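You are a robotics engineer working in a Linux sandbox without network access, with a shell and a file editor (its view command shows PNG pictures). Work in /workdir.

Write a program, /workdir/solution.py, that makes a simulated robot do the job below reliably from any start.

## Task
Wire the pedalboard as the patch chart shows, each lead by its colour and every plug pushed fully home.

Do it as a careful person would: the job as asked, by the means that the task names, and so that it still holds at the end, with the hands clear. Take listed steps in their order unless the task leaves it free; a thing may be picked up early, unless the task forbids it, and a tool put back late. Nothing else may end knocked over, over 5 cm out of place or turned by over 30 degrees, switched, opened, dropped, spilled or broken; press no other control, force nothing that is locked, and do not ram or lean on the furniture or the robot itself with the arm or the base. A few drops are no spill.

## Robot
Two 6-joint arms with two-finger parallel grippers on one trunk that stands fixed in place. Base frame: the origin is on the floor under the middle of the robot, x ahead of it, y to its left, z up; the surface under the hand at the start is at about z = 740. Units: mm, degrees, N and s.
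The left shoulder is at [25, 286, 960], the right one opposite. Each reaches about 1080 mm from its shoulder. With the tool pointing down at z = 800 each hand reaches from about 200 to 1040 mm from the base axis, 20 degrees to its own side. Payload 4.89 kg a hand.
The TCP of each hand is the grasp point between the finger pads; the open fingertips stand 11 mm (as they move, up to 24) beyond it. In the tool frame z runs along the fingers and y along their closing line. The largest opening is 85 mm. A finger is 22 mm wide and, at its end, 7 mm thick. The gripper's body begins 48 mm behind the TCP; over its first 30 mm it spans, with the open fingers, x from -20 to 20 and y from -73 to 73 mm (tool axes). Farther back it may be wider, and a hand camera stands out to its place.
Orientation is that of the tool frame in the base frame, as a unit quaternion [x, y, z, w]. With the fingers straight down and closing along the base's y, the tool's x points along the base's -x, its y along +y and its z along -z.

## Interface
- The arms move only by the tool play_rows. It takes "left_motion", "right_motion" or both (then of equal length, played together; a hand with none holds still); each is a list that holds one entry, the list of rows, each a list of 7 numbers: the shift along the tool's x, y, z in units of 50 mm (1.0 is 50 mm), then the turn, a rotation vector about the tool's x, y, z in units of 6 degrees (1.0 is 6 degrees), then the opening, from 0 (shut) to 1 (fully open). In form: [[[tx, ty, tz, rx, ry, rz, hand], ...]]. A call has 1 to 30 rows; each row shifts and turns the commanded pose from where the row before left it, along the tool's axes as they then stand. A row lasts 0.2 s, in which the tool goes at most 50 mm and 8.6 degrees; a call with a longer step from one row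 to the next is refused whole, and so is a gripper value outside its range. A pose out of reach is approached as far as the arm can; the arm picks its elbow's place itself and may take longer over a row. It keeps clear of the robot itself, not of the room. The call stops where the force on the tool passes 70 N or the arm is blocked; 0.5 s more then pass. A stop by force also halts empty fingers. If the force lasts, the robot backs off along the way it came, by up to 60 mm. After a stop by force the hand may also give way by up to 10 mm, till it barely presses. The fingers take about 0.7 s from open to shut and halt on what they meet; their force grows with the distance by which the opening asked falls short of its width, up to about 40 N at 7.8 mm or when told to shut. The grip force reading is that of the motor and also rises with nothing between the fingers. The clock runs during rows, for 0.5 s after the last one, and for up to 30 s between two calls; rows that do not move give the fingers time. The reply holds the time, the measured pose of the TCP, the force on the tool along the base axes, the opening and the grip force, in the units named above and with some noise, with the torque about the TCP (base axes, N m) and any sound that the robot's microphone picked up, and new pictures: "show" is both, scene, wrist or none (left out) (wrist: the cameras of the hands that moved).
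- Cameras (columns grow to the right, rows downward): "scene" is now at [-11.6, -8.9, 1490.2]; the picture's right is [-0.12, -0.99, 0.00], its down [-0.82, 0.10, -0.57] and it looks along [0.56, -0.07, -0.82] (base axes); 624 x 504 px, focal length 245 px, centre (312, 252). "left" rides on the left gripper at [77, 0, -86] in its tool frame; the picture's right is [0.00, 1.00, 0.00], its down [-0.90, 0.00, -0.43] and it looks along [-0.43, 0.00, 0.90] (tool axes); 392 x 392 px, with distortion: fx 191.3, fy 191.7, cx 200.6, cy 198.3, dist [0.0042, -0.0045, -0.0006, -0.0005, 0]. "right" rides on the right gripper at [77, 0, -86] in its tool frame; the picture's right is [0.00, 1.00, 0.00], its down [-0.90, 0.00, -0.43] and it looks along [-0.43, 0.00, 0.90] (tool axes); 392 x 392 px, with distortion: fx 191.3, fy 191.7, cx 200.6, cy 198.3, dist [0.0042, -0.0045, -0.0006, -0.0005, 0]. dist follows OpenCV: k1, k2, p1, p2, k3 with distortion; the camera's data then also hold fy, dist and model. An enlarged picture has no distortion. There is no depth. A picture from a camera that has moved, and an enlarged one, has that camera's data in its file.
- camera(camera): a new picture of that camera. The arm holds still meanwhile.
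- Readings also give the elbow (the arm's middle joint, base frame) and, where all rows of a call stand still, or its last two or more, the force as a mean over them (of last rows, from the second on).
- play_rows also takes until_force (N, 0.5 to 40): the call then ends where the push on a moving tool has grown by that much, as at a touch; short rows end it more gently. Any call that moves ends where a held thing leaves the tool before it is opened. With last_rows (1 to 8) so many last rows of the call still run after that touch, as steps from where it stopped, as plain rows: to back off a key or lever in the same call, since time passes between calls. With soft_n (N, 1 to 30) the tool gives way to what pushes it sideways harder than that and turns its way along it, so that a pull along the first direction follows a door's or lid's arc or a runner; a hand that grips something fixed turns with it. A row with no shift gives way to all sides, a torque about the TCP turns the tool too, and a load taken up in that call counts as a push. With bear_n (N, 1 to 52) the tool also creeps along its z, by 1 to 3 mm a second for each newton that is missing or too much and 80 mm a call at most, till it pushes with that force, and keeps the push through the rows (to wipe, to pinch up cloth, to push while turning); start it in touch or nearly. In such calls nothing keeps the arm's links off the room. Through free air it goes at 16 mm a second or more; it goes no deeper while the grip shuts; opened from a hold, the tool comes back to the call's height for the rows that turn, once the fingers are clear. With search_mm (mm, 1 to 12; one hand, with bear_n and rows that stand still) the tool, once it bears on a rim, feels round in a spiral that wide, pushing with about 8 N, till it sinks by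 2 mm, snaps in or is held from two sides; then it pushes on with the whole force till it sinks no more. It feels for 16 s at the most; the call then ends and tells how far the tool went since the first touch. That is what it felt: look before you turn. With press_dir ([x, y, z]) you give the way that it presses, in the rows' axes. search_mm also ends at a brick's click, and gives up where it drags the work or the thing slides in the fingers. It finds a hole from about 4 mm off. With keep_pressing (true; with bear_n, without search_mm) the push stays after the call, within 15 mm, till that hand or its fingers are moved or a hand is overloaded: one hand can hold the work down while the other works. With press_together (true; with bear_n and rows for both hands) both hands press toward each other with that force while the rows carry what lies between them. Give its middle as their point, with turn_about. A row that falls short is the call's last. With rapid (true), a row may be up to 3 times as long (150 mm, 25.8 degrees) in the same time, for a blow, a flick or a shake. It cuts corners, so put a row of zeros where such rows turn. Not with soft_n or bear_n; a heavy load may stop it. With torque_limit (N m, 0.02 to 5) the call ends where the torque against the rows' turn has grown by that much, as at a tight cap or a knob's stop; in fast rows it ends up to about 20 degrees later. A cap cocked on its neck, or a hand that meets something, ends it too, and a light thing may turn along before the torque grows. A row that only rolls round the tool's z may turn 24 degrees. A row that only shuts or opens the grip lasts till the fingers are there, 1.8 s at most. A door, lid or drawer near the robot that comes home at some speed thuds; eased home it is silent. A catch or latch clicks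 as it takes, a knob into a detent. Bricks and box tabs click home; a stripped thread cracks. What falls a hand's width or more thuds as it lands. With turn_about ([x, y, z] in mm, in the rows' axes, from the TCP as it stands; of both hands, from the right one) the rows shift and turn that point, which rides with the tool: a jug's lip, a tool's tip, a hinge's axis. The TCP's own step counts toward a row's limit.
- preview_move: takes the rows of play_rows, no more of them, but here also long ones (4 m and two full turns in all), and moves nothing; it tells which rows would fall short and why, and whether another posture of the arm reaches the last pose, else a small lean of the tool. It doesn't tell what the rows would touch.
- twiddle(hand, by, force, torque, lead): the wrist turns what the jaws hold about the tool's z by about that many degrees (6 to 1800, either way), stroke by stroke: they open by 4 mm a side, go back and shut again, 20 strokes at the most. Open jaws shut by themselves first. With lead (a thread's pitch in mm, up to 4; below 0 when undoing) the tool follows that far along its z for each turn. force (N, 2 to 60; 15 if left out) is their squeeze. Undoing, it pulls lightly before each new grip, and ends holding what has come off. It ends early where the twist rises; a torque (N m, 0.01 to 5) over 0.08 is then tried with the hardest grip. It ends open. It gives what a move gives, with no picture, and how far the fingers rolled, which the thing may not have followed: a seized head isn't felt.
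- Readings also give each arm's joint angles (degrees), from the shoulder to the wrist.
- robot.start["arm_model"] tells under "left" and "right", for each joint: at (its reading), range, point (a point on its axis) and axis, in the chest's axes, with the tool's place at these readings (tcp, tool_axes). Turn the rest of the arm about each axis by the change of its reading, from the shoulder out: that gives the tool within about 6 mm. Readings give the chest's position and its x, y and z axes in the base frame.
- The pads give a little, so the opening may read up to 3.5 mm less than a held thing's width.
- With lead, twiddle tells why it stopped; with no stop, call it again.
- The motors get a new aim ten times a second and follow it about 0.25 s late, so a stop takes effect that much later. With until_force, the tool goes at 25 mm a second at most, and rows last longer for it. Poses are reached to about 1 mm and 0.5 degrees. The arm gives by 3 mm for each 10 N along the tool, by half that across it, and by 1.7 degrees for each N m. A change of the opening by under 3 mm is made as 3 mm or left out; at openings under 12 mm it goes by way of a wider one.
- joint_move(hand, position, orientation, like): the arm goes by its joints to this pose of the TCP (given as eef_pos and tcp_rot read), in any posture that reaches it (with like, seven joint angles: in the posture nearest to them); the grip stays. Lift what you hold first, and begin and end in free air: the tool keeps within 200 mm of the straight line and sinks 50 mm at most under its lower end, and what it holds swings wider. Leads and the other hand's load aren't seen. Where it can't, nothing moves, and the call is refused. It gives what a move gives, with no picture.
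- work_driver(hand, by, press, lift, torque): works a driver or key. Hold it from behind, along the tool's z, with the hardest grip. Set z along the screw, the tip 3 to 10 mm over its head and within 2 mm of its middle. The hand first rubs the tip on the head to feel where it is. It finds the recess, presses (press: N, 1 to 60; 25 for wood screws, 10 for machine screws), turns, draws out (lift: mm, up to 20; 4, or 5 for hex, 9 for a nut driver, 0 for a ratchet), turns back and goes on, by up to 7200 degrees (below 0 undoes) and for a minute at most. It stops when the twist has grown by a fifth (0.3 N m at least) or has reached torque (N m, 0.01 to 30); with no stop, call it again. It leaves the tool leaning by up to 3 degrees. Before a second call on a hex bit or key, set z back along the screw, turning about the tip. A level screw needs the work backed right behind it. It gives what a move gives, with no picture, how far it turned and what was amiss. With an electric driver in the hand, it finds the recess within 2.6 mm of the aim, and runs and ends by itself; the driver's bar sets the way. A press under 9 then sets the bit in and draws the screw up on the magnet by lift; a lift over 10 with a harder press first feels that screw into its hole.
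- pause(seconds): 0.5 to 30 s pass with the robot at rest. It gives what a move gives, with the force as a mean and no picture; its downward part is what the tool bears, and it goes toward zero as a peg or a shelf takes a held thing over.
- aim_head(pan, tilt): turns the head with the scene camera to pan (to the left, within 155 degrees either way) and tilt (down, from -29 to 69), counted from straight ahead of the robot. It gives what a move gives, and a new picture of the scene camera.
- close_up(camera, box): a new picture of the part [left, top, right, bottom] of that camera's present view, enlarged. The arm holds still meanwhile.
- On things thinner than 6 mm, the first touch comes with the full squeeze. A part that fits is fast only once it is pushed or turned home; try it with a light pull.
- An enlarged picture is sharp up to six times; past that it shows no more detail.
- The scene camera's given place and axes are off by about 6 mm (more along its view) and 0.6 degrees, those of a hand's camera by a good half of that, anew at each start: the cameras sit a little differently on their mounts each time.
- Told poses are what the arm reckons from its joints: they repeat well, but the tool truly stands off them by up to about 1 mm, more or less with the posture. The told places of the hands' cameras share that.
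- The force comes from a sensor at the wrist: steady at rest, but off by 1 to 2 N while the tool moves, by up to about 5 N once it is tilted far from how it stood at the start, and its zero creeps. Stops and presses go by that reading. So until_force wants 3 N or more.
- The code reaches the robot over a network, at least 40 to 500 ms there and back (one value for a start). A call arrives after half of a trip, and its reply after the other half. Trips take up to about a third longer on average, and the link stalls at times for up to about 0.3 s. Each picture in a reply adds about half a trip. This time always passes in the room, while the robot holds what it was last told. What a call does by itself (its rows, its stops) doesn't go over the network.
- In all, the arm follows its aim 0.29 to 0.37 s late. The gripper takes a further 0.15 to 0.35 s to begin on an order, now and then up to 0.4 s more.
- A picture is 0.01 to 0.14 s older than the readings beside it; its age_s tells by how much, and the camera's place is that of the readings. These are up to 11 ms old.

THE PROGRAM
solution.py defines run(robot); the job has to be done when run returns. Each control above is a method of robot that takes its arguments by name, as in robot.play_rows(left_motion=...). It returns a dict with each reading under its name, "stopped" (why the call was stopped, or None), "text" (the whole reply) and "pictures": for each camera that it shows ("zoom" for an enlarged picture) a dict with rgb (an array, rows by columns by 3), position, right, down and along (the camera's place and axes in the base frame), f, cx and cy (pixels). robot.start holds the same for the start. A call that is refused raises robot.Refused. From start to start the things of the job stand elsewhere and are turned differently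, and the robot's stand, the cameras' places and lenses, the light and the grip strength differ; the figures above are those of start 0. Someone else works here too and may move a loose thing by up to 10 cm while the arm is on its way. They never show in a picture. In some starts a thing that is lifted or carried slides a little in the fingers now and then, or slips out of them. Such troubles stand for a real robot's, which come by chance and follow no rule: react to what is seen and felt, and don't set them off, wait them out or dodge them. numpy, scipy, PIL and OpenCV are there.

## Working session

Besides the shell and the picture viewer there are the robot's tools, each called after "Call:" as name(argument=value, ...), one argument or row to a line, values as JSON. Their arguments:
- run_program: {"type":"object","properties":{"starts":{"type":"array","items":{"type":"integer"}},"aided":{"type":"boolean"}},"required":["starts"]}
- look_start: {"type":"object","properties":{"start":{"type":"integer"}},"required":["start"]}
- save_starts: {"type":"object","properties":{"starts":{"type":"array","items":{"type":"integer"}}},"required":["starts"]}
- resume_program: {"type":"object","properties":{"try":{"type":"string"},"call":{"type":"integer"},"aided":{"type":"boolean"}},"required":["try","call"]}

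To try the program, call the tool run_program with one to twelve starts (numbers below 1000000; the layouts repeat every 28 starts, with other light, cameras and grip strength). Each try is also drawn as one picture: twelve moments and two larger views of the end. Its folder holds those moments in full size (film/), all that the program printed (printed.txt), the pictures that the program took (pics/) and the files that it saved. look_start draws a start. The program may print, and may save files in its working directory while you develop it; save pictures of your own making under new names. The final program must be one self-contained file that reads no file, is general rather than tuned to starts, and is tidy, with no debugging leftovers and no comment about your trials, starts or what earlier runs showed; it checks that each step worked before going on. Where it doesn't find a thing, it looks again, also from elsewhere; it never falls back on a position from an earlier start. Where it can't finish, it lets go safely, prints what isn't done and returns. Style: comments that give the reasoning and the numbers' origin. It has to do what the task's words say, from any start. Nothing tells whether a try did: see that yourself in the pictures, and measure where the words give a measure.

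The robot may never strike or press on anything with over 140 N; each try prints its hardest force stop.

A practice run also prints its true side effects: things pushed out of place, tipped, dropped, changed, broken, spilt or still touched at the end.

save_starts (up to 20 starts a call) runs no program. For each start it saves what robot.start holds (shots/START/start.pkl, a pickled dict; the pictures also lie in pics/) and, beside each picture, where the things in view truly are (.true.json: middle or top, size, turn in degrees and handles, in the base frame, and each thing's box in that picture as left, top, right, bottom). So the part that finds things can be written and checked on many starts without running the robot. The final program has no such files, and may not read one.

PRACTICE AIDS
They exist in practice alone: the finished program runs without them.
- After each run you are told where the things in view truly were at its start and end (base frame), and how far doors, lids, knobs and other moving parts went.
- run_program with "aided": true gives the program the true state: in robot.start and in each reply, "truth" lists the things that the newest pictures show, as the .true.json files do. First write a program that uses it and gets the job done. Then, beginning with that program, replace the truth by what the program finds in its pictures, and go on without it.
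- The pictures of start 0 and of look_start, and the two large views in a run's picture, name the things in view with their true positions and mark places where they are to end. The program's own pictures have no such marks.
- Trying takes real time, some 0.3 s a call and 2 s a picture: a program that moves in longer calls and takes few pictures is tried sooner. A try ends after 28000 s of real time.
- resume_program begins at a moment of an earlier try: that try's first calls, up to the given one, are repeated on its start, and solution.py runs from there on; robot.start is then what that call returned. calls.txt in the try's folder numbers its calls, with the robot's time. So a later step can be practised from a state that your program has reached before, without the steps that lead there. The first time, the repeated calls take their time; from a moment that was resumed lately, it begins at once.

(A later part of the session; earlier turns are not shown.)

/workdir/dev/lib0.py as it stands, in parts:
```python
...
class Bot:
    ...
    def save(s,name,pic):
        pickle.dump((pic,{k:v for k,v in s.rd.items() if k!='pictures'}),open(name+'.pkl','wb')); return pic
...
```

```bash
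cd /workdir; cat dev/parts/60_job*
```

```text
# ---------------------------------------------------------------- the job

class Setback(Exception):
    """A step didn't work; the hand lets go, and the job goes on from a new look."""


class Stuck(Exception):
    """The job can't go on."""


class Hold:
    """How a plug sits in the fingers: its middle (from the TCP, in the tool's axes), and the
    tool's lean at which it lies level."""

    def __init__(self, arm, plug):
        self.arm, self.colour, self.lean, self.seen = arm, plug.colour, arm.lean, False
        # Shutting centres it.
        self.offset = arm.axes.T @ (plug.middle - arm.tcp) * [1., 0., 1.]

    @property
    def plug(self):
        return Plug(self.colour, self.arm.tcp + self.arm.axes @ self.offset, self.arm.heading)

    def correct(self, ahead, left=0., up=0.):
        self.offset = self.arm.axes.T @ (self.plug.at(ahead, left, up) - self.arm.tcp)

    def pose_for(self, plug):
        """The tool's pose that has the held plug lie like this one."""
        return plug.middle - tool_axes(plug.heading, self.lean) @ self.offset, plug.heading, self.lean


class Wiring:
    """Finds the jacks, reads the chart, and plugs the leads in with the right hand."""

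    # A plug snaps home with its pin 29 mm deep. From 15 mm on it takes up to 15 N, at which the arm
    # gives by 4.5 mm. The board slides at 16 N on its outer jacks, at 25 N and more on the inner.
    HOME, GIVE = 29., 4.5
    # The job takes 12 steps if all goes well.
    STEPS = 45
    # Places (right, inward, up) of the hand's camera from which the mat is searched.
    VIEWPOINTS = (0., -178., 336.), (-190., -130., 280.), (220., -130., 280.), (0., -290., 300.)

    def __init__(self, robot):
        self.robot = robot
        self.arm = Arm(robot, 'right')
        self.head, self.eye = Camera(robot, 'scene'), HandCamera(robot, self.arm)
        self.bench = 740.       # as the task says; feel_bench measures it
        self.board = None
        self.pedals = None      # pictures by which the board is found again
        self.top = None         # the last survey
        self.rest_force = self.arm.force    # the sensor's zero creeps, and is taken anew at each survey
        self.names = None       # (box colour, length of the word): jack
        self.wanted = {}        # jack: colour of its lead
        self.plugged = set()
        self.pressed = []       # the jack of each plug that was pressed a further time
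        self.tried = []         # each plug, as it lay, whose try didn't end in a jack
        self.catches = 0        # how often the empty hand was stopped on its way
        self.hold = None

    # ---- moving

    def feel(self, *poses, guard, speed=200., what):
        if not self.arm.go(*poses, guard=guard, speed=speed):
            raise Setback(f'stopped {what}')

    def travel(self, tcp, heading, lean, opening=None):
        """Go with an empty hand to a pose high over the bench, or as near to it as the arm reaches."""
        arm = self.arm
        while arm.posture(tcp, heading, lean)[0] > arm.STRETCH:
            tcp = tcp - 10. * along(heading_of(tcp - arm.base))
        start = arm.aim, arm.heading, arm.lean
        # Once a lead is in a jack, a cable caught on the hand would tow the board.
        if arm.go((tcp, heading, lean), opening=opening, guard=8. if self.plugged else None):
            return
        arm.go(start, guard=20.)
        arm.grip(85.)
        # Each such stop may shift the board by 7 mm.
        self.catches += 1
        raise (Setback if self.catches < 5 else Stuck)('the hand caught on something')

    def park(self):
        """Out of the head's view of the bench."""
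        self.travel(np.array([400., -430., 1080.]), 0., 0.)

    def give_way(self):
        """Follow the pull of a taut cable for a short way, unless that leads into the board; False if there is none."""
        arm = self.arm
        pull = (arm.force - self.rest_force) * [1., 1., 0.]
        if np.linalg.norm(pull) < 2.5:
            return False
        step = 20. * pull / np.linalg.norm(pull)
        body = hand_outline(self.tips(), arm.heading, arm.lean, arm.gap)
        if self.hold:
            body = np.vstack([body, self.hold.plug.at(Plug.TIP)])
        note('give way', pull @ self.board.right, pull @ self.board.inward)
        return self.board.clearance(body + step, self.plugged) > 3. and arm.shift(step, guard=8.)

    def slacken(self):
        for _ in range(5):
            if not self.give_way():
                return

    def draw_out(self, height):
        """Draw the fingers out along their length, till their tips are this high over the bench.
        A taut cable would cling to the pads and tow the board; a slack one falls off."""
        for _ in range(6):
            pointing = self.arm.aim_axes[:, 2]
            way = (self.bench + height - self.arm.aim[2]) / pointing[2] - FINGER_REACH
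            if way > -1.:
                return
            self.arm.shift(way * pointing, guard=6.)
            self.slacken()

    def rise(self):
        """Lift the hand over the lying plugs, and then well over the pedals. A springy cable can
        wedge itself across both fingers, so at each height they open wide if there is room."""
        arm = self.arm
        for height in (20., 120.):
            if self.tips()[2] < self.bench + height - 2.:
                self.draw_out(height)
                if self.board.clearance(hand_outline(self.tips(), arm.heading, arm.lean, 60.), self.plugged) > 4.:
                    arm.grip(60.)

    def lower(self):
        """Bring the fingertips down to the mat, or onto what lies there."""
        self.slacken()
        corner = FINGER_WIDTH / 2. * np.sin(np.radians(self.arm.lean))
        self.arm.shift((self.bench + 1. + corner - self.tips()[2]) * UP, guard=4.)

    def tips(self):
        return self.arm.tcp + FINGER_REACH * self.arm.axes[:, 2]

    # ---- the board and the chart

    def find_board_roughly(self):
        self.park()
        for pan, tilt, zoom in ((3., 40., 1.7), (3., 40., 1.), (25., 45., 1.3), (-20., 45., 1.3), (0., 55., 1.)):
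            self.head.whole = View(self.robot.aim_head(pan=pan, tilt=tilt)['pictures']['scene'])
            self.head.balance(self.bench)
            board = rough_board(self.head.picture(self.head.whole.middle, zoom), self.bench)
            if board is not None:
                return board
        raise Stuck('the pedalboard was not found')

    def sight_jacks(self, right, turn, slope, distance, lean):
        """Look at the row of jacks from a place given by its bearing from a point of the row."""
        target, heading = self.board.at(right), self.board.heading + turn
        back = np.sin(np.radians(slope)) * UP - np.cos(np.radians(slope)) * along(heading)
        self.travel(*self.eye.pose_at(target + distance * back, heading, lean))
        view = self.eye.look(target, 1.9)
        self.board, holes = match_jacks(view, self.board, find_holes(view, self.board, -290., 290., 45.))
        return view, holes

    def measure_board(self):
        """Find the jacks and read their names. Seen from well different sides, the same holes also
        tell how the hand's camera truly sits on its mount."""
        for higher in (0., 8., -6.):
            self.board = self.find_board_roughly()
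            self.travel(self.board.at(0., -180., 260.), self.board.heading, 0., opening=85.)
            self.eye.balance(self.bench)
            sightings = [self.sight_jacks(right, 0., 45. + higher, 290., 20.) for right in (-110., 110.)]
            # Taken between sightings that must agree, this picture shows the board as it is measured.
            overview = self.look_down(self.VIEWPOINTS[0]).view
            self.arm.grip(85.)
            sightings += [self.sight_jacks(60. * side, 35. * side, 55. + higher, 230., 10.) for side in (1., -1.)]
            sightings.append(self.sight_jacks(0., 0., 30. + higher, 260., 40.))
            if sum(len(holes) > 2 for _, holes in sightings) < 4:
                continue
            board, mount, miss = fit_board(sightings, self.board)
            self.names = name_jacks(sightings, board) if miss < 0.6 else None
            if self.names:
                overview.remount(mount)
                self.board, self.eye.mount, self.pedals = board, mount, board.end_pedals(overview)
                return
        raise Stuck('the jacks were not all found and named')

    def read_patch(self):
        """The chart stands behind the board. Two pictures of it must read alike."""
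        self.park()
        readings = []
        for up, right, zoom in itertools.product((165., 230., 100.), (-30., 80., -140.), (4., 3.2)):
            chart = read_chart(self.head.look(self.board.at(right, 260., up), zoom))
            if chart is not None:
                wanted = {int(self.names[end]): colour for colour, ends in chart.items() for end in ends}
                if wanted in readings:
                    self.wanted = wanted
                    return
                readings.append(wanted)
        raise Stuck('the patch chart could not be read')

    def look_down(self, viewpoint):
        self.travel(*self.eye.pose_at(self.board.at(*viewpoint), self.board.heading, 0.), opening=24.)
        view = self.eye.picture(self.eye.whole.middle, 1.)
        return TopView(view, self.board, self.board.at(0., -120.), 420, 260, self.bench)

    def survey(self):
        """Look at the whole mat, and follow the board: it creeps with each push, and may be moved."""
        for _ in range(5):
            self.top = self.look_down(self.VIEWPOINTS[0])
            self.rest_force = self.arm.force
            before, found = self.board, self.board.found_in(self.top.view, self.pedals)
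            self.board = found or self.find_board_roughly()
            note('moved', before.local(self.board.middle)[:2], self.board.heading - before.heading, found is None)
            if found and max(np.linalg.norm(found.jack(end) - before.jack(end)) for end in (0, -1)) < 6.:
                return
        raise Stuck('the pedalboard was not found again')

    def feel_bench(self):
        """The plugs are taken 1 mm over the mat, so its height is felt, on its barest spot."""
        right, inward, _ = np.moveaxis(self.board.local(self.top.points), -1, 0)
        room = room_around(~self.top.mat) * (np.abs(right) < 200.) * (inward < -70.)
        spot = self.top.points[np.unravel_index(room.argmax(), room.shape)] - Plug.RADIUS * UP
        self.travel(*tool_pose(spot + 100. * UP, self.board.heading, 0.), opening=14.)
        self.feel(tool_pose(spot + 10. * UP, self.board.heading, 0.), guard=4., what='over the bare mat')
        if self.arm.go(tool_pose(spot - 12. * UP, self.board.heading, 0.), speed=4., guard=3.):
            raise Stuck('the bench was not felt where it was seen')
        self.bench = self.tips()[2]
        self.rise()

    # ---- choosing

    def open_jacks(self, colour):
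        return [jack for jack in sorted(self.wanted) if self.wanted[jack] == colour and jack not in self.plugged]

    def socket(self, jack):
        """The mouth of a jack. Its height is counted from the bench as felt, like that of the plugs."""
        return np.r_[self.board.jack(jack)[:2], self.bench + Board.JACK_HEIGHT]

    def seated(self, jack, out=0.):
        """The plug of this jack, standing out of it by so much."""
        return Plug(self.wanted[jack], self.socket(jack) - (Plug.SHOULDER + out) * self.board.inward, self.board.heading)

    def loose_plugs(self, top):
        """The plugs on the mat, best first; those that are in their jacks may show over it too."""
        plugs = []
        for colour in top.paint:
            if self.open_jacks(colour):
                seated = [top.pixels(self.seated(jack).middle) for jack in self.plugged if self.wanted[jack] == colour]
                plugs += [plug for plug in top.plugs(colour) if all(
                    np.linalg.norm(top.pixels(plug.middle) - pixel) > 14. for pixel in seated)]
        return self.best_of(plugs)

    def best_of(self, plugs):
        """Of these sightings, the best for as many different plugs as are still loose."""
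        kept = []
        for plug in sorted(plugs, key=lambda plug: -plug.score):
            mates = [other for other in kept if other.colour == plug.colour]
            if len(mates) < len(self.open_jacks(plug.colour)) and all(other.room_at(plug.middle) > 4. for other in mates):
                kept.append(plug)
        return kept

    def find_plugs(self):
        """Where a plug is hidden or doubtful, look from elsewhere."""
        plugs = self.loose_plugs(self.top)
        for viewpoint in self.VIEWPOINTS[1:]:
            if sum(plug.clear for plug in plugs) < len(self.wanted) - len(self.plugged):
                plugs = self.best_of(plugs + self.loose_plugs(self.look_down(viewpoint)))
        if not plugs:
            # One that slipped from the fingers may hang in its jack; the last check sees to that.
            self.plugged.update(self.plugs_in_row())
            raise Setback('no loose plug is to be seen')
        return plugs

    def tries(self, plug, within=np.inf):
        """How often this lead was tried in vain, or a plug of it that lay within so far of this one."""
        return sum(other.colour == plug.colour and np.linalg.norm(other.middle - plug.middle) < within for other in self.tried)

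    def choose(self, plugs):
        """The next (plug, jack). A lead is finished before the next is begun, unless it keeps
        failing. Leads between near jacks go first, so that the wide ones are laid over the rest."""
        jobs = []
        for plug in plugs:
            jacks = self.open_jacks(plug.colour)
            mate = next((other for other in plugs if other.colour == plug.colour and other is not plug), plug)
            width = np.ptp(Board.JACKS[jacks])
            way = max(np.linalg.norm((plug.middle + mate.middle) / 2. - self.board.jack(jack)) for jack in jacks)
            right, mate_right = (self.board.local(other.middle)[0] for other in (plug, mate))
            for jack in jacks:
                # The cable is stiff. The other plug stays put if it lies a good half of the cable's
                # 380 mm from this jack; nearer it is shoved against the board, farther it is towed.
                span = np.linalg.norm(mate.middle - self.board.jack(jack))
                cost = max(200. - span, 0., 1.5 * (span - 260.))
                # The cable curls if the plug is carried across the other one, less so if that
                # happens after it is plugged.
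                cost += 250. * ((right - mate_right) * (Board.JACKS[jack] - mate_right) < 0.)
                cost += 60. * ((right < mate_right) != (jack == jacks[0]))
                cost += 300. * (self.lean_for(plug, jack) is None) + 150. * (not plug.clear) + 200. * self.tries(plug, 12.)
                jobs.append(((self.tries(plug) // 4, width, round(way), cost), plug, jack))
        return min(jobs, key=lambda job: job[0])[1:]
< truncated lines 292-377 >
...en the cables')
            arm.grip(grasp.opening)
        # A finger that only grazes a neighbour gets past it at a second, firmer go.
        if not arm.go(pose(grasp.aside, 0.), speed=10., guard=5.):
            self.feel(pose(grasp.aside, 0.), speed=10., guard=9., what='beside the plug')
        if np.linalg.norm(grasp.aside) > 1.:
            arm.go(pose(0., 0.), speed=15.)
        arm.grip(0.)

    def check_grip(self):
        """Fingers that have a plug stand a barrel's width apart, less the 0.3 mm that the pads give."""
        if abs(self.arm.gap - 13.7) > 1.6:
            raise Setback(f'the fingers stand {self.arm.gap} mm apart, so they have no plug')

    def begin_hold(self, plug):
        self.check_grip()
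        self.hold = Hold(self.arm, plug)

    def see_hold(self):
        """A view of the held plug, and how it shows there (see plug_shift)."""
        self.check_grip()
        view = self.eye.look(self.hold.plug.at(15.), 2.8)
        shift = plug_shift(view, self.hold.plug, 12.)
        note('in hand', shift)
        self.hold.seen |= shift is not None
        return view, shift

    def way_out(self, pin_covered):
        """The poses that lift the held plug over the pedals' height. It is first drawn back from
        the board, from under a seated plug, or from under a cable that lies over its pin."""
        held, arm = self.hold.plug, self.arm
        body = np.vstack([hand_outline(self.tips(), arm.heading, arm.lean, arm.gap), held.at(np.arange(-24., 43., 6.))])

        def merit(back):
            room = min(self.board.clearance(body + held.at(-back, 0., up) - held.middle, self.plugged)
                       for up in np.arange(0., 81., 5.))
            return min(room, 7.) + 2. * (pin_covered and back > 30.) - 0.02 * back

        start = arm.aim - max(np.arange(0., 61., 12.), key=merit) * along(held.heading)
        return [(start + up * UP, arm.heading, arm.lean) for up in (3., 80.)]

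    def carry(self, jack, pin_covered):
        """Bring the held plug over its jack. Its cable may drag others along, which takes up to 10 N."""
        over = self.seated(jack, self.HOME + 25.)
        over.middle += 43. * UP
        if not self.arm.go(*self.way_out(pin_covered), self.hold.pose_for(over), guard=11.):
            self.check_grip()
            # The fingers have hooked the loop of a plugged lead. Held high with its pin raised,
            # the plug lets the loop slide off backward.
            note('snag')
            self.slacken()
            rights = self.board.local(self.tips())[0], Board.JACKS[jack]
            high = [tool_pose(self.board.at(right, -60., 120.), self.board.heading, 40.) for right in rights]
            self.feel(*high, self.hold.pose_for(over), guard=13., what='with the plug in hand')

    # ---- plugging it in

    def hole_of(self, jack, view):
        """Where the view shows this jack's empty hole, or None. Since the survey the board creeps by
        a few mm at most; a hole that is farther off may be another jack's."""
        near = Board(self.socket(jack), self.board.heading)
        holes = (view.on_plane(pixel, near.middle, UP) for pixel in find_holes(view, near, -14., 14., 12.))
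        return next((hole for hole in holes if np.linalg.norm(hole - near.middle) < 8.), None)

    def line_up(self, jack):
        """Level the held plug and bring its pin just before the jack. Both are seen in one
        picture, so that the camera's errors cancel. Returns the jack's mouth."""
        hold = self.hold
        for _ in range(3):
            self.feel(hold.pose_for(self.seated(jack, self.HOME + 12.)), guard=12., what='before the jack')
            view, shift = self.see_hold()
            if shift is None:
                # A cable may hide the boot now, but the plug must have been seen once.
                if hold.seen:
                    break
                raise Setback('no plug is seen between the fingers')
            ahead, left, longer = shift
            dip, lift, seeming = plug_dip(view, hold.plug, longer)
            note('dip', dip)
            hold.correct(ahead - seeming, left, lift)
            # The jack takes a pin that is off by 3 degrees. Tipped forward by over 6, the fingers
            # would meet the pedal; tipped back by over 38, the camera comes near the cables.
            wanted = self.arm.lean + dip
            hold.lean = np.clip(wanted, -6., 38.)
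            if abs(wanted - hold.lean) > 3.:
                raise Setback('the plug sits too aslant in the fingers')
            if abs(hold.lean - self.arm.lean) < 2.5:
                break
        mouth = self.hole_of(jack, view)
        if mouth is None:
            # Either the board has been moved, or, if it happens again, a cable hides the jack.
            if not self.tries(hold.plug):
                raise Setback('the jack is not to be seen')
            mouth = self.socket(jack)
        note('jack', jack, 'seen', *self.board.local(mouth)[:2] - [Board.JACKS[jack], 0.])
        before = Plug(hold.colour, mouth - (Plug.TIP + 4.) * self.board.inward, self.board.heading)
        self.feel(hold.pose_for(before), guard=12., what='before the jack')
        return mouth

    def depth(self, mouth):
        """How deep the held plug's pin is in the jack."""
        return (self.hold.plug.at(Plug.TIP) - mouth) @ self.board.inward

    def push(self, mouth, depth, guard, speed=8.):
        """Push the pin straight in, toward this depth or till the force stops it, and ease off."""
        self.check_grip()
        arm, inward = self.arm, self.board.inward
        reached = arm.shift((depth - self.depth(mouth)) * inward, speed=speed, guard=guard)
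        note('push', depth, reached, 'snapped', arm.snapped, 'depth', self.depth(mouth), 'force', -arm.force @ inward)
        if reached:
            arm.shift((arm.tcp - arm.aim) @ inward * inward, speed=20.)

    def enter(self, jack):
        """Bring the pin into the jack as far as it goes freely. Returns the jack's mouth."""
        for _ in range(2):
            mouth = self.line_up(jack)
            self.arm.snapped = False
            # A pin that only catches for a moment goes on at the next, slightly firmer push.
            for guard in (8., 10., 11.):
                self.push(mouth, 13., guard, speed=6.)
                if self.depth(mouth) > 9.5:
                    return mouth
            self.arm.search(self.board.inward)
            note('search', self.depth(mouth))
            if self.depth(mouth) > 12.:
                return mouth
            # It stands on the rim or jams aslant, and pushing on would only shove the board.
            self.arm.shift(-(self.depth(mouth) + 10.) * self.board.inward, guard=25.)
        raise Setback('the pin did not go into the jack')

    def push_home(self, jack, mouth):
        """Push till the plug snaps in: as far as it should take, and then farther and harder."""
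        for beyond, guard in ((self.GIVE, 24.), (2. * self.GIVE, 30.)):
            if not self.arm.snapped:
                self.push(mouth, self.HOME + beyond, guard)
        if not self.arm.snapped and (self.depth(mouth) < 15. or self.arm.gap < 10.):
            raise Setback('it did not go in')
        self.plugged.add(jack)
        self.tried = [plug for plug in self.tried if plug.colour != self.wanted[jack]]
        self.release()

    def release(self):
        self.hold = None
        self.arm.grip(25.)
        self.rise()

    def plug_in(self, plug, jack):
        tries = self.tries(plug, 12.)
        clutter = self.look_closely(plug, jack)
        plug = clutter.plug
        lean = self.lean_for(plug, jack)
        grasp = None if lean is None else Grasp(clutter, plug, lean)
        note('grasp', grasp, 'covered', clutter.pin_covered)
        # A finger may part two plugs that lie close; if not, the plug is moved to a better place.
        if grasp is None or grasp.room < (0. if tries else -2.) or tries % 3 == 2:
            self.drag_out(plug)
            return
        self.take(grasp)
        self.begin_hold(plug)
        _, shift = self.see_hold()
        if shift is not None:
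            self.hold.correct(*shift[:2])
        self.carry(jack, clutter.pin_covered)
        self.push_home(jack, self.enter(jack))
        if not self.arm.snapped:
            self.survey()
            self.press_again(jack)

    def press_again(self, jack):
        """Take a plug that should stand in its jack afresh, well behind its shoulder, and push it home."""
        self.pressed.append(jack)
        plug = self.seated(jack, 12.)
        lean = next((lean for lean in np.arange(5., 31., 5.) if self.arm.reaches(
            *tool_pose(tips_on(plug, lean) + 20. * self.board.inward + 50. * UP, plug.heading, lean))), 30.)
        self.travel(*tool_pose(tips_on(plug, lean) + 70. * UP, plug.heading, lean), opening=24.)
        view = self.eye.look(plug.middle, 3.)
        shift = plug_shift(view, plug, 18.)
        note('press', jack, shift)
        if shift is None and self.hole_of(jack, view) is not None:
            self.plugged.remove(jack)
            raise Setback('a plug has come out of its jack')
        ahead, left, _ = (10., 0., 0.) if shift is None else shift
        plug.middle = plug.at(ahead, left)
        self.feel(tool_pose(tips_on(plug, lean) - 3. * self.board.inward, plug.heading, lean), guard=5., what='over the jack')
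        self.arm.grip(0.)
        # Whether the fingers have the plug or find none, the jack counts as open till a push has worked.
        if self.arm.gap < 15.3:
            self.plugged.remove(jack)
        self.begin_hold(plug)
        self.arm.snapped = False
        # A plug that hangs by the tip of its pin droops, and is lined up anew.
        self.push_home(jack, self.socket(jack) if self.depth(self.socket(jack)) > 10. else self.enter(jack))

    def plugs_in_row(self):
        """{jack: how far its plug stands out}, for the jacks in which a plug of the right colour is seen."""
        self.travel(*self.eye.pose_at(self.board.at(0., -130., 280.), self.board.heading, 0.), opening=85.)
        outs = {}
        for box, right in enumerate(Board.BOXES):
            view = self.eye.look(self.board.at(right, -25.), 4.)
            for jack in (2 * box, 2 * box + 1):
                shift = plug_shift(view, self.seated(jack, 10.), 16.)
                if shift is not None:
                    outs[jack] = 10. - shift[0]
        return outs

    def standing_out(self):
        """The jacks whose plugs aren't seen in line with the rest; home, they are within 0.5 mm."""
        outs = self.plugs_in_row()
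        if 2 * len(outs) <= len(self.wanted):
            raise Setback('the plugs could not be checked')
        slope = np.median([(outs[a] - outs[b]) / (Board.JACKS[a] - Board.JACKS[b]) for a, b in itertools.combinations(outs, 2)])
        outs = {jack: out - slope * Board.JACKS[jack] for jack, out in outs.items()}
        line = np.median(list(outs.values()))
        note('check', line, [outs.get(jack, 99.) - line for jack in sorted(self.wanted)])
        return [jack for jack in sorted(self.wanted) if outs.get(jack, np.inf) - line > 1.2]

    # ---- setbacks

    def drag_out(self, plug):
        """Tow a plug that can't be taken where it lies to a free spot, by its cable."""
        arm, clutter = self.arm, self.look_over(plug)
        plug, grasps = clutter.plug, {}
        # The fingers need 15 mm of bare cable behind the boot.
        for number, stretch in list(enumerate(clutter.cable, 1))[2::2]:
            lean = self.lean_for(stretch)
            if lean is not None:
                grasps[5. * number - plug.BOOT] = Grasp(clutter, stretch, lean)
        if not grasps:
            raise Setback('neither the plug nor its cable can be reached')
        length = max(grasps, key=lambda length: min(grasps[length].room, 4.) - 0.02 * length
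                     - 0.15 * grasps[length].lean - (grasps[length].entry is not None))
        spot = self.free_spot(plug)
        note('drag', plug, length, grasps[length], 'to', spot)
        self.take(grasps[length])
        if arm.gap < 1.:
            raise Setback('the fingers missed the cable')
        arm.go((arm.aim - 35. * along(arm.heading) + 12. * UP, arm.heading, arm.lean),
               tool_pose(spot.at(-length, 0., 15.), spot.heading, 0.), guard=7.)
        self.lower()
        self.release()

    def let_go(self):
        """Lay a held plug down on a free spot, and lift the hand clear."""
        arm = self.arm
        if self.hold is not None and arm.gap > 1.:
            # Straight back first, out of the jack and away from the row.
            arm.shift(-np.clip(self.board.local(self.hold.plug.middle)[1] + 80., 0., 70.) * self.board.inward, guard=25.)
            spot = self.free_spot(self.hold.plug)
            note('lay down', spot)
            spot.middle += 70. * UP
            arm.go(self.hold.pose_for(spot), guard=7.)
            self.lower()
        if arm.opening == 0. and arm.gap > 0.5:
            arm.grip(max(arm.gap + 10., 12.))
        self.hold = None
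        self.rise()

    # ---- the whole

    def step(self):
        """Do the next thing that the job needs; True when there is none."""
        self.survey()
        if not self.wanted:
            self.feel_bench()
            self.read_patch()
        elif len(self.plugged) < len(self.wanted):
            plug, jack = self.choose(self.find_plugs())
            try:
                self.plug_in(plug, jack)
            finally:
                if jack not in self.plugged:
                    self.tried.append(plug)
        else:
            faults = self.standing_out()
            if not faults:
                return True
            jack = min(faults, key=self.pressed.count)
            if self.pressed.count(jack) >= 3:
                raise Stuck(f'a {self.wanted[jack]} plug is not seen fully home, though it was pressed again')
            self.press_again(jack)
        return False

    def work(self):
        # The left hand isn't needed, and leaves the head's view of the bench.
        Arm(self.robot, 'left').go((np.array([330., 430., 1080.]), 0., 0.))
        for _ in range(self.STEPS):
            try:
                if not self.names:
                    self.measure_board()
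                if self.step():
                    return
            except Setback as setback:
                print(f'Setback: {setback}.')
                self.let_go()
        raise Stuck('too many setbacks')


def run(robot):
    wiring = Wiring(robot)
    try:
        wiring.work()
        print('All leads are plugged as the chart shows, and seen fully home.')
    except (Stuck, robot.Refused) as reason:
        wiring.let_go()
        missing = [colour for jack, colour in wiring.wanted.items() if jack not in wiring.plugged]
        print(f'Not done: {reason}. Plugs left out: {(", ".join(missing) or "none") if wiring.wanted else "all"}.')
```

```bash
cd /workdir; sed -n 288,380p dev/parts/60_job.py; cat dev/parts/10_arm.py | sed -n 1,150p
```

```text
                cost += 60. * ((right < mate_right) != (jack == jacks[0]))
                cost += 300. * (self.lean_for(plug, jack) is None) + 150. * (not plug.clear) + 200. * self.tries(plug, 12.)
                jobs.append(((self.tries(plug) // 4, width, round(way), cost), plug, jack))
        return min(jobs, key=lambda job: job[0])[1:]

    def lean_for(self, thing, jack=None):
        """The least lean with which the arm reaches the thing (and its jack), and the hand keeps
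        off the board and the plugs in it; None if there is none."""
        rooms = {}
        for lean in np.arange(0., 26., 2.5):
            tips = tips_on(thing, lean)
            places = [(tips, thing.heading), (tips + 85. * UP, thing.heading)]
            if jack is not None:
                places.append((tips_on(self.seated(jack, -8.), lean), self.board.heading))
            if all(self.arm.reaches(*tool_pose(place, heading, lean)) for place, heading in places):
                outline = hand_outline(tips, thing.heading, lean, 2. * thing.RADIUS + 10.)
                rooms[lean] = min(self.board.clearance(outline, self.plugged), 5.)
        return max(rooms, key=rooms.get) if rooms and max(rooms.values()) > 2. else None

    def free_spot(self, plug):
        """Where to lay this plug: on bare mat, in easy reach, and not far from where it is."""
        room = room_around(~self.top.mat)
        ends = [self.board.jack(jack) for jack in self.plugged if self.wanted[jack] == plug.colour]

        def merit(spot):
            way = np.linalg.norm((spot.middle - plug.middle)[:2])
            taut = max([0.] + [np.linalg.norm(spot.middle - end) - 260. for end in ends])
            bare = self.top.sample(room, spot.at(np.array([-24., -12., 0., 12., 26., 40.]))) + [8., 0., 0., 0., 8., 8.]
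            return min(bare.min(), 22.) - 0.06 * abs(way - 40.) - 0.3 * taut

        spots = [Plug(plug.colour, np.r_[self.board.at(right, inward)[:2], self.bench + Plug.RADIUS], self.board.heading)
                 for right in np.arange(-240., 281., 8.) for inward in np.arange(-190., -89., 10.)]
        return next(spot for spot in sorted(spots, key=merit, reverse=True)
                    if self.arm.reaches(*tool_pose(tips_on(spot, 0.) + 85. * UP, spot.heading, 0.)))

    # ---- taking a plug

    def clutter_round(self, plug, top):
        """Find the plug again in a closer view, and what lies round it. If cables hide it from
        here, a clear earlier sighting stands."""
        plugs = self.loose_plugs(top)
        seen = min((other for other in plugs if other.colour == plug.colour),
                   key=lambda other: np.linalg.norm(other.middle - plug.middle), default=None)
        gone = top.sample(top.mat, plug.at(np.arange(-10., 11., 2.))).mean() > 0.5
        better = seen and np.linalg.norm(seen.middle - plug.middle) < 20. and seen.score > min(plug.score, 0.9)
        note('closer', plug, seen, 'gone', gone)
        if gone or better or not plug.clear:
            plug = seen
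        if plug is None:
            raise Setback('it is no longer where it was')
        plugs = [other for other in plugs if other.colour != plug.colour or other.room_at(plug.middle) > 4.]
        return Clutter(top, plug, plugs, {self.wanted[jack] for jack in self.plugged}, self.plugged)

    def look_over(self, plug):
        """Look at the plug and its cable, wherever it lies and however it is turned."""
        board, middle = self.board, plug.at(-60.)
        self.travel(*self.eye.pose_at(middle + 290. * UP - 100. * board.inward, board.heading, 15.), opening=85.)
        return self.clutter_round(plug, TopView(self.eye.look(middle, 1.6), board, middle, 160, 160, self.bench))

    def hover(self, plug, lean):
        """Look at the plug from where the hand will come down."""
        tcp, heading, lean = tool_pose(tips_on(plug, lean), plug.heading, lean)
        self.travel(tcp - 150. * tool_axes(heading, lean)[:, 2], heading, lean, opening=24.)
        view = self.eye.look(plug.at(-15.), 1.8)
        return self.clutter_round(plug, TopView(view, self.board, plug.middle, 110, 110, self.bench))

    def look_closely(self, plug, jack):
        """Look again till two views agree on the plug."""
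        for _ in range(3):
            lean = self.lean_for(plug, jack)
            clutter = self.look_over(plug) if lean is None else self.hover(plug, lean)
            before, plug = plug, clutter.plug
            if np.linalg.norm(plug.middle - before.middle) < 10. and abs(wrap(plug.heading - before.heading)) < 15.:
                return clutter
        raise Setback('it shows in another place each time')

    def take(self, grasp):
        """Bring the fingers down and shut them."""
        arm, heading = self.arm, grasp.thing.heading
        back = -tool_axes(heading, grasp.lean)[:, 2]

        def pose(shift, over):
            return tool_pose(grasp.tips + shift + over * back / back[2], heading, grasp.lean)

        if grasp.entry is None:
            self.travel(*pose(grasp.aside, 85.), opening=grasp.opening)
            self.feel(pose(grasp.aside, 18.), guard=5., what='over the plug')
        else:
            self.travel(*pose(grasp.entry, 85.), opening=0.)
            self.feel(pose(grasp.entry, 17.), pose(grasp.aside, 17.), guard=8., what='between the cables')
            arm.grip(grasp.opening)
        # A finger that only grazes a neighbour gets past it at a second, firmer go.
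        if not arm.go(pose(grasp.aside, 0.), speed=10., guard=5.):


# ---------------------------------------------------------------- geometry

def along(heading):
    """Level unit vector with this heading (degrees from the base's x)."""
    return np.array([np.cos(np.radians(heading)), np.sin(np.radians(heading)), 0.])


def heading_of(vector):
    return float(np.degrees(np.arctan2(vector[1], vector[0])))


def wrap(angle):
    return (angle + 180.) % 360. - 180.


def tool_axes(heading, lean):
    """Fingers down and closing across the heading, the camera trailing behind; with a lean
    the wrist tips back, so that the fingers point forward and down."""
    turn = Rotation.from_euler('ZY', [heading, -lean], degrees=True)
    return turn.as_matrix() @ np.diag([-1., 1., -1.])


# ---------------------------------------------------------------- arm

class Arm:
    """One arm, moved in straight lines between poses (TCP, heading, lean)."""

    # From robot.start["arm_model"]: the arm's plane passes 135 mm from its base axis, the last
    # two joints cross 242 mm behind the TCP and 100 mm from the one before, and the two long
    # links make 817 mm. 800 keeps the elbow bent by 23 degrees; the wrist rolls 175 either way.
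    SIDE_STEP, HAND, WRIST, STRETCH, ROLL = 135., 242., 100., 800., 166.

    def __init__(self, robot, side):
        self.robot, self.side = robot, side
        self.reply = robot.start
        self.base = np.add(robot.start['chest position'], robot.start['arm_model'][side]['point'][0])
        self.heading = 0.
        self.opening = self.gap
        self.snapped = False
        self.take_measured()

    def reading(self, name):
        return np.array(self.reply[f'{self.side}_{name}'], float)

    @property
    def tcp(self):
        return self.reading('eef_pos')

    @property
    def axes(self):
        return Rotation.from_quat(self.reading('tcp_rot')).as_matrix()

    @property
    def gap(self):
        return float(self.reading('finger_gap'))

    @property
    def force(self):
        return self.reading('wrist_force')

    def take_measured(self):
        """Rows add to the commanded pose, which isn't told; after a stop it is the measured one."""
        self.aim, self.aim_axes = self.tcp, self.axes
        self.heading += wrap(heading_of(self.axes[:, 1]) - 90. - self.heading)
        self.lean = float(np.degrees(np.arctan2(self.axes[:, 2] @ along(self.heading), -self.axes[2, 2])))

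    def posture(self, tcp, heading, lean):
        """How far the two long links must stretch, and the heading of the arm's plane."""
        pointing = tool_axes(heading, lean)[:, 2]
        wrist = tcp - self.HAND * pointing - self.base
        outward = 1. if self.side == 'left' else -1.
        plane = heading_of(wrist) + outward * np.degrees(np.arcsin(self.SIDE_STEP / np.hypot(*wrist[:2])))
        normal = along(plane + 90.)
        link = np.cross(pointing, normal)
        wrist = wrist - self.WRIST * link / np.linalg.norm(link)
        return np.linalg.norm(wrist - normal * (wrist @ normal)), plane

    def reaches(self, tcp, heading, lean):
        stretch, plane = self.posture(tcp, heading, lean)
        return stretch < self.STRETCH and abs(wrap(heading - plane)) < self.ROLL

    def rows_through(self, poses, speed, opening):
        rows, shift, turn = [], self.aim, self.aim_axes
        last = self.aim, self.heading, self.lean
        for tcp, heading, lean in poses:
            # The heading is counted from the arm's plane, so the wrist never rolls through its stop.
            plane = self.posture(tcp, heading, lean)[1]
            goal = np.array(tcp, float), plane + wrap(heading - plane), lean
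            # A row lasts 0.2 s and may turn 8.6 degrees.
            count = int(np.ceil(max(np.linalg.norm(goal[0] - last[0]) / (0.2 * speed),
                                    np.hypot(goal[1] - last[1], goal[2] - last[2]) / 7.5, 1.)))
            for part in np.arange(1, count + 1) / count:
                place, *angles = (a + part * (b - a) for a, b in zip(last, goal))
                axes = tool_axes(*angles)
                roll = Rotation.from_matrix(turn.T @ axes).as_rotvec(degrees=True)
                row = np.r_[turn.T @ (place - shift) / 50., roll / 6., opening / 85.]
                rows.append((row.tolist(), place, axes, angles))
                shift, turn = place, axes
            last = goal
        return rows

    def play(self, rows, **options):
        self.reply = self.robot.play_rows(**{f'{self.side}_motion': [rows]}, **options)
        self.snapped |= bool(re.search('heard:.*snap', self.reply['text']))

    def go(self, *poses, speed=200., opening=None, guard=None):
        """Move through the poses; False if a force (guard, N) or anything else stopped the move."""
        if opening is not None:
            self.opening = opening
        options = {} if guard is None else {'until_force': guard}
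        rows = self.rows_through(poses, speed, min(self.opening, 85.))
        before = self.force
        for first in range(0, len(rows), 30):
            batch = rows[first:first + 30]
            self.play([row[0] for row in batch], **options)
            _, self.aim, self.aim_axes, (self.heading, self.lean) = batch[-1]
            if self.reply['stopped']:
                self.take_measured()
                return False
        # In free air the tool stands at its commanded pose but for the joints' steps of about
        # 1 mm. Leaning half on the reading keeps the book-keeping from drifting.
        if np.linalg.norm(self.force - before) < 2.5:
            self.aim = (self.aim + self.tcp) / 2.
            off = Rotation.from_matrix(self.aim_axes.T @ self.axes).as_rotvec()
            self.aim_axes = self.aim_axes @ Rotation.from_rotvec(off / 2.).as_matrix()
        return True

    def shift(self, by, **options):
        return self.go((self.aim + by, self.heading, self.lean), **options)

    def grip(self, opening):
        """A single row that only moves the fingers lasts till they are there."""
        self.opening = opening
        self.play([[0., 0., 0., 0., 0., 0., opening / 85.]])

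    def search(self, direction):
        """Feel round for a hole, pressing this way."""
        self.play([[0., 0., 0., 0., 0., 0., self.opening / 85.]] * 3, bear_n=14., search_mm=7.,
                  press_dir=(self.aim_axes.T @ direction).tolist())
        self.take_measured()


# ---------------------------------------------------------------- cameras

class View:
    """An enlarged picture (these have no distortion) and the pinhole camera that took it."""

    def __init__(self, picture, mount=np.zeros(6), gain=1.):
```

View /workdir/runs/021_start204/film.png

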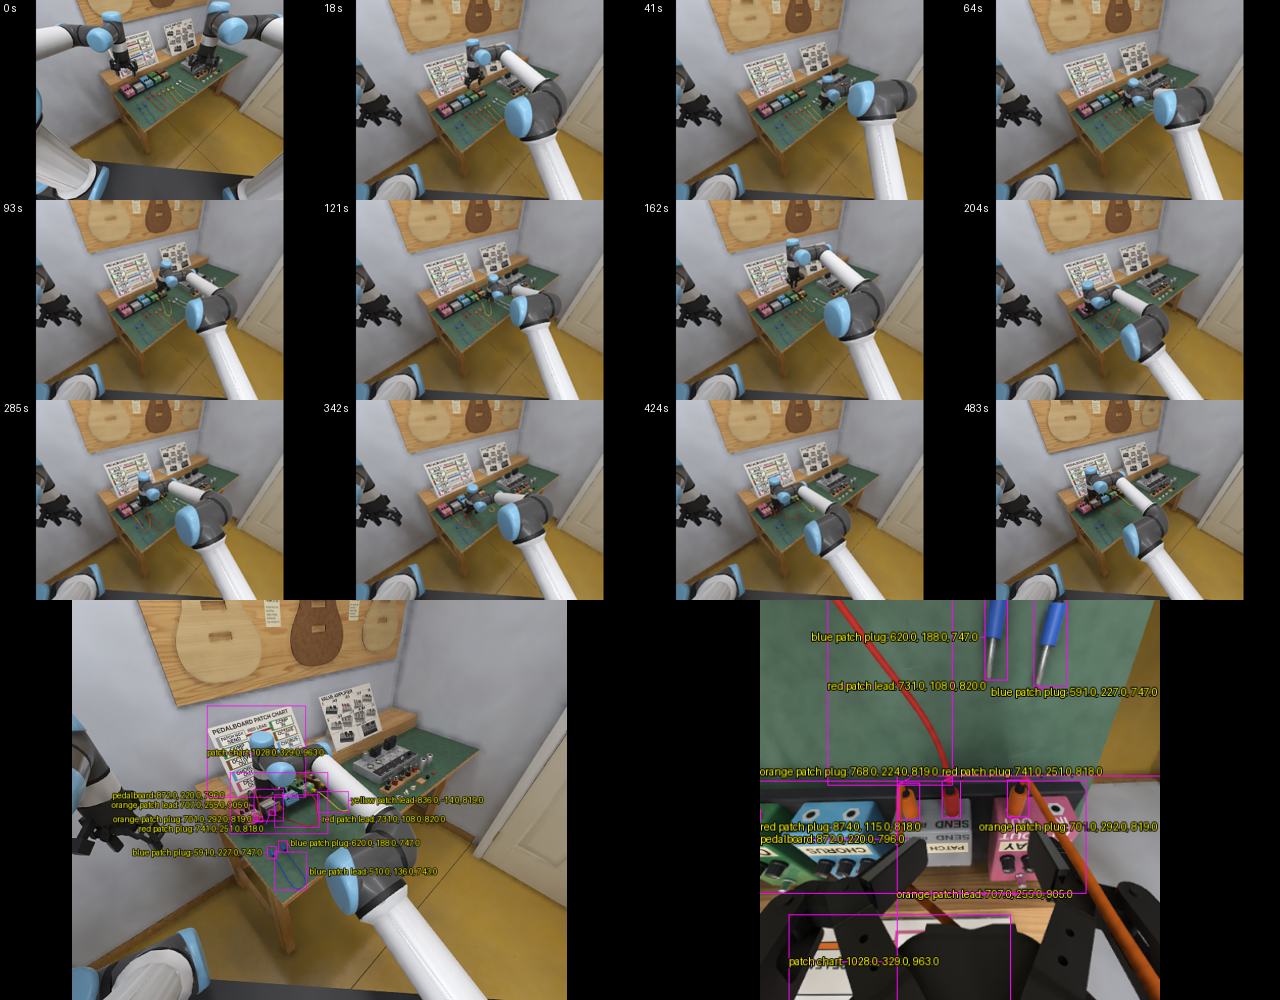

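```bash
cd /workdir; ls runs/021_start204/pics | grep png | tail -30; ls runs/021_start204/film; cat dev/resume.py; cat dev/build.sh; cat dev/parts/50_grasp.py
```

```text
038_zoom.png
039_zoom.png
042_zoom.png
044_zoom.png
050_zoom.png
054_zoom.png
068_zoom.png
071_zoom.png
078_zoom.png
082_zoom.png
095_zoom.png
097_zoom.png
103_zoom.png
107_zoom.png
119_zoom.png
121_zoom.png
124_zoom.png
126_zoom.png
129_zoom.png
134_zoom.png
138_zoom.png
149_zoom.png
152_zoom.png
154_zoom.png
161_zoom.png
164_zoom.png
176_zoom.png
178_zoom.png
185_zoom.png
188_zoom.png
00_0s.png
01_18s.png
02_41s.png
03_64s.png
04_93s.png
05_121s.png
06_162s.png
07_204s.png
08_285s.png
09_342s.png
10_424s.png
11_483s.png
# resume.py RUN_START CALL [steps] : debug build that takes up the state of a try after a survey's move (CALL = that play_rows)
exec(open("view.py").read().split("if __name__")[0])
import base64, zlib
d='/workdir/runs/'+sys.argv[1].replace('_','_start'); n=int(sys.argv[2]); steps=int(sys.argv[3]) if sys.argv[3:] else 30
p=d+'/start.pkl'; start=pickle.load(open(p if os.path.exists(p) else '/workdir/shots/%s/start.pkl'%d.split('start')[-1],'rb'))
start.pop('truth',None)
for q in start['pictures'].values(): q['rgb']=np.zeros_like(q['rgb'])
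S=[x for x in pics(d) if x[1][1:3]==['look_down','survey']]
i,w,v,b,bench,plugged,e=S[0]; pedals=b.end_pedals(v)
mid,hd,mount,bench,plugged=pickle.load(open(d+'/log.pkl','rb'))[n-1]['state']
blob=base64.b64encode(zlib.compress(pickle.dumps((start,pedals,mid,hd,mount,bench,plugged)))).decode()
os.system('./build.sh')
open('../solution.py','a').write('''
import base64, zlib
_start, _ped, _mid, _hd, _mount, _bench, _plugged = _pk.loads(zlib.decompress(base64.b64decode(%r)))
_init = Wiring.__init__
def _resumed(self, robot):
    now, robot.start = robot.start, _start
    _init(self, robot)
    self.arm.reply = now; self.arm.opening = self.arm.gap; self.arm.take_measured(); self.rest_force = self.arm.force
    self.board, self.eye.mount, self.bench, self.plugged, self.pedals, self.names = Board(_mid, _hd), _mount, _bench, set(_plugged), _ped, True
    self.wanted = {2:'red',6:'red',7:'yellow',8:'yellow',9:'blue',4:'blue',5:'white',0:'white',1:'orange',3:'orange'}
    self.head.whole = View(robot.aim_head(pan=3., tilt=40.)['pictures']['scene'])
    robot.start = {**_start, **{k: v for k, v in now.items() if k != 'pictures'}}
Wiring.__init__ = _resumed; Wiring.STEPS = %d
''' % (blob, steps))
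#!/bin/bash
# build.sh [final]
cd /workdir/dev
if [ "$1" = final ]; then cat parts/*.py | grep -v '^ *note(' > ../solution.py
else (cat parts/*.py; echo; cat traced.py debug.py) > ../solution.py; fi
python -m pyflakes ../solution.py 2>/dev/null; python -c "import ast;ast.parse(open('/workdir/solution.py').read())"; wc -l ../solution.py


# ---------------------------------------------------------------- planning a grasp

# A finger is 22 mm wide and 7 mm thick at its end. Nearly shut, the fingers touch the bench when
# the TCP is 24.7 mm over it.
FINGER_WIDTH, FINGER_END, FINGER_REACH = 22., 7., 24.7
# Higher up they thicken into the knuckles: heights over the tips, and the thickness there.
FINGER_PROFILE = (0., 10., 14., 25., 50., 70.), (7., 7., 13., 14., 32., 42.)


def tool_pose(tips, heading, lean):
    """The tool's pose that has the middle of the fingertips at this point."""
    return tips - FINGER_REACH * tool_axes(heading, lean)[:, 2], heading, lean


def tips_on(plug, lean):
    """Where the fingertips take a lying plug: their lowest corner 1 mm over the mat, and their
    front 4 mm behind the barrel's shoulder, which is to go right up to the jack."""
    cosine, sine = np.cos(np.radians(lean)), np.sin(np.radians(lean))
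    return plug.at(plug.SHOULDER - 4. - FINGER_WIDTH / 2. * cosine, 0., 1. + FINGER_WIDTH / 2. * sine - plug.RADIUS)


def hand_points(tips, heading, lean, sideways, heights):
    """Points of the hand, across the fingers' width, at these distances from the fingertips."""
    x, y, z = tool_axes(heading, lean).T
    spots = np.array(list(itertools.product(np.linspace(-0.5, 0.5, 7) * FINGER_WIDTH, sideways, heights)))
    return tips + spots @ np.array([x, y, -z])


def hand_outline(tips, heading, lean, opening):
    """Points that fill the lowest 70 mm of the hand; the rest passes over the pedals."""
    x, y, z = tool_axes(heading, lean).T
    spots = np.array(list(itertools.product((-12., 0., 12.), np.linspace(-1., 1., 13), np.arange(0., 71., 5.))))
    spots[:, 1] *= opening / 2. + np.interp(spots[:, 2], *FINGER_PROFILE)
    return tips + spots @ np.array([x, y, -z])


def room_around(mask):
    """Distance from the mask in pixels, below zero inside it."""
    outside, inside = (cv2.distanceTransform(part.astype(np.uint8), cv2.DIST_L2, 5) for part in (~mask, mask))
    return np.minimum(np.where(mask, 0.5 - inside, outside - 0.5), 1000.)


class Clutter:
    """What is in the fingers' way round a plug and its cable: things on the mat, and the cables of
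    plugged leads (the raised colours), which arch over it."""

    def __init__(self, top, plug, neighbours, raised, plugged):
        self.top, self.plug, self.plugged = top, plug, plugged
        self.cable = top.cable(plug)
        line = top.pixels(np.array([plug.middle] + [stretch.middle for stretch in self.cable]))
        own = cv2.polylines(np.zeros(top.seen.shape, np.uint8), [np.round(line).astype(np.int32)], False, 1, 9) > 0
        own |= plug.room_at(top.points) < 2.5
        # Pins mirror the mat, so other plugs count by their outlines rather than by their looks.
        others = np.min([np.full(own.shape, np.inf)] + [other.room_at(top.points) for other in neighbours], axis=0)
        cables = {colour: paint & ~(own & (colour == plug.colour)) & (others > 2.5) for colour, paint in top.paint.items()}
        self.arch_room = room_around(np.any([np.zeros_like(own)] + [cables[colour] for colour in raised], axis=0))
        things = cv2.morphologyEx((~top.mat & ~own & (others > 2.5)).astype(np.uint8), cv2.MORPH_OPEN, np.ones((3, 3)))
        self.room = np.minimum(room_around((things > 0) & (self.arch_room > 3.)), others)
        over_pin = plug.at(*np.array(list(itertools.product(np.arange(16., 45., 3.), (-7., 7.), (0., 20., 40.)))).T)
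        self.pin_covered = top.sample(np.any(list(cables.values()), axis=0) & ~own, over_pin).max() > 0.5


class Grasp:
    """How to get the fingers down on both sides of a plug, or of a stretch of its cable.

    An arching cable that is caught between the fingers would be carried along. So where one is
    near, the fingers come down shut beside it, slide to just over the barrel, and push it away as
    they open."""

    def __init__(self, clutter, thing, lean):
        self.thing, self.lean = thing, lean
        self.tips = tips_on(thing, lean)
        top, heading = clutter.top, thing.heading
        faces, self.room = [], np.inf
        for side in (1., -1.):
            # 5 mm beside the barrel is plenty; with less room the finger goes into the middle of it.
            plays = np.arange(5., -1.6, -0.5)
            rooms = [min(play, top.sample(clutter.room, hand_points(
                self.tips, heading, lean, side * (thing.RADIUS + play + np.linspace(0., FINGER_END, 4)), [4.])).min())
                for play in plays]
            faces.append(thing.RADIUS + plays[np.argmax(rooms)])
            self.room = min(self.room, max(rooms))
        # Under 12 mm the gripper would go by way of a wider opening.
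        self.opening, self.aside = max(sum(faces), 12.), (faces[0] - faces[1]) / 2. * along(heading + 90.)

        def arch_room(shift, half_width):
            sideways, heights = np.linspace(-half_width, half_width, 13), np.arange(12., 55., 7.)
            return top.sample(clutter.arch_room, hand_points(self.tips + shift, heading, lean, sideways, heights)).min()

        self.entry = None
        if arch_room(self.aside, self.opening / 2. + FINGER_END) < 3.:
            shifts = [thing.at(ahead, left) - thing.middle
                      for ahead, left in itertools.product(np.arange(-30., 31., 6.), np.arange(-30., 31., 2.))]
            shifts.sort(key=lambda shift: 0.05 * np.linalg.norm(shift) - min(arch_room(shift, FINGER_END), 4.))
            shut = hand_outline(self.tips + 16. * UP, heading, lean, 0.)
            self.entry = next((shift for shift in shifts if top.board.clearance(shut + shift, clutter.plugged) > 3.), None)
```

```bash
cd /workdir; python - <<'E'
from PIL import Image
import glob
fs=['119','121','124','126','129','134','138','149','152','154','161','164','176','178','185','188']
W=Image.new('RGB',(1600,1600))
from PIL import ImageDraw
for i,f in enumerate(fs):
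    im=Image.open(f'runs/021_start204/pics/{f}_zoom.png').convert('RGB').resize((400,400))
    ImageDraw.Draw(im).text((4,4),f,fill='yellow')
    W.paste(im,(i%4*400,i//4*400))
W.save('dev/t.png')
E
```

```text
(no output)
```

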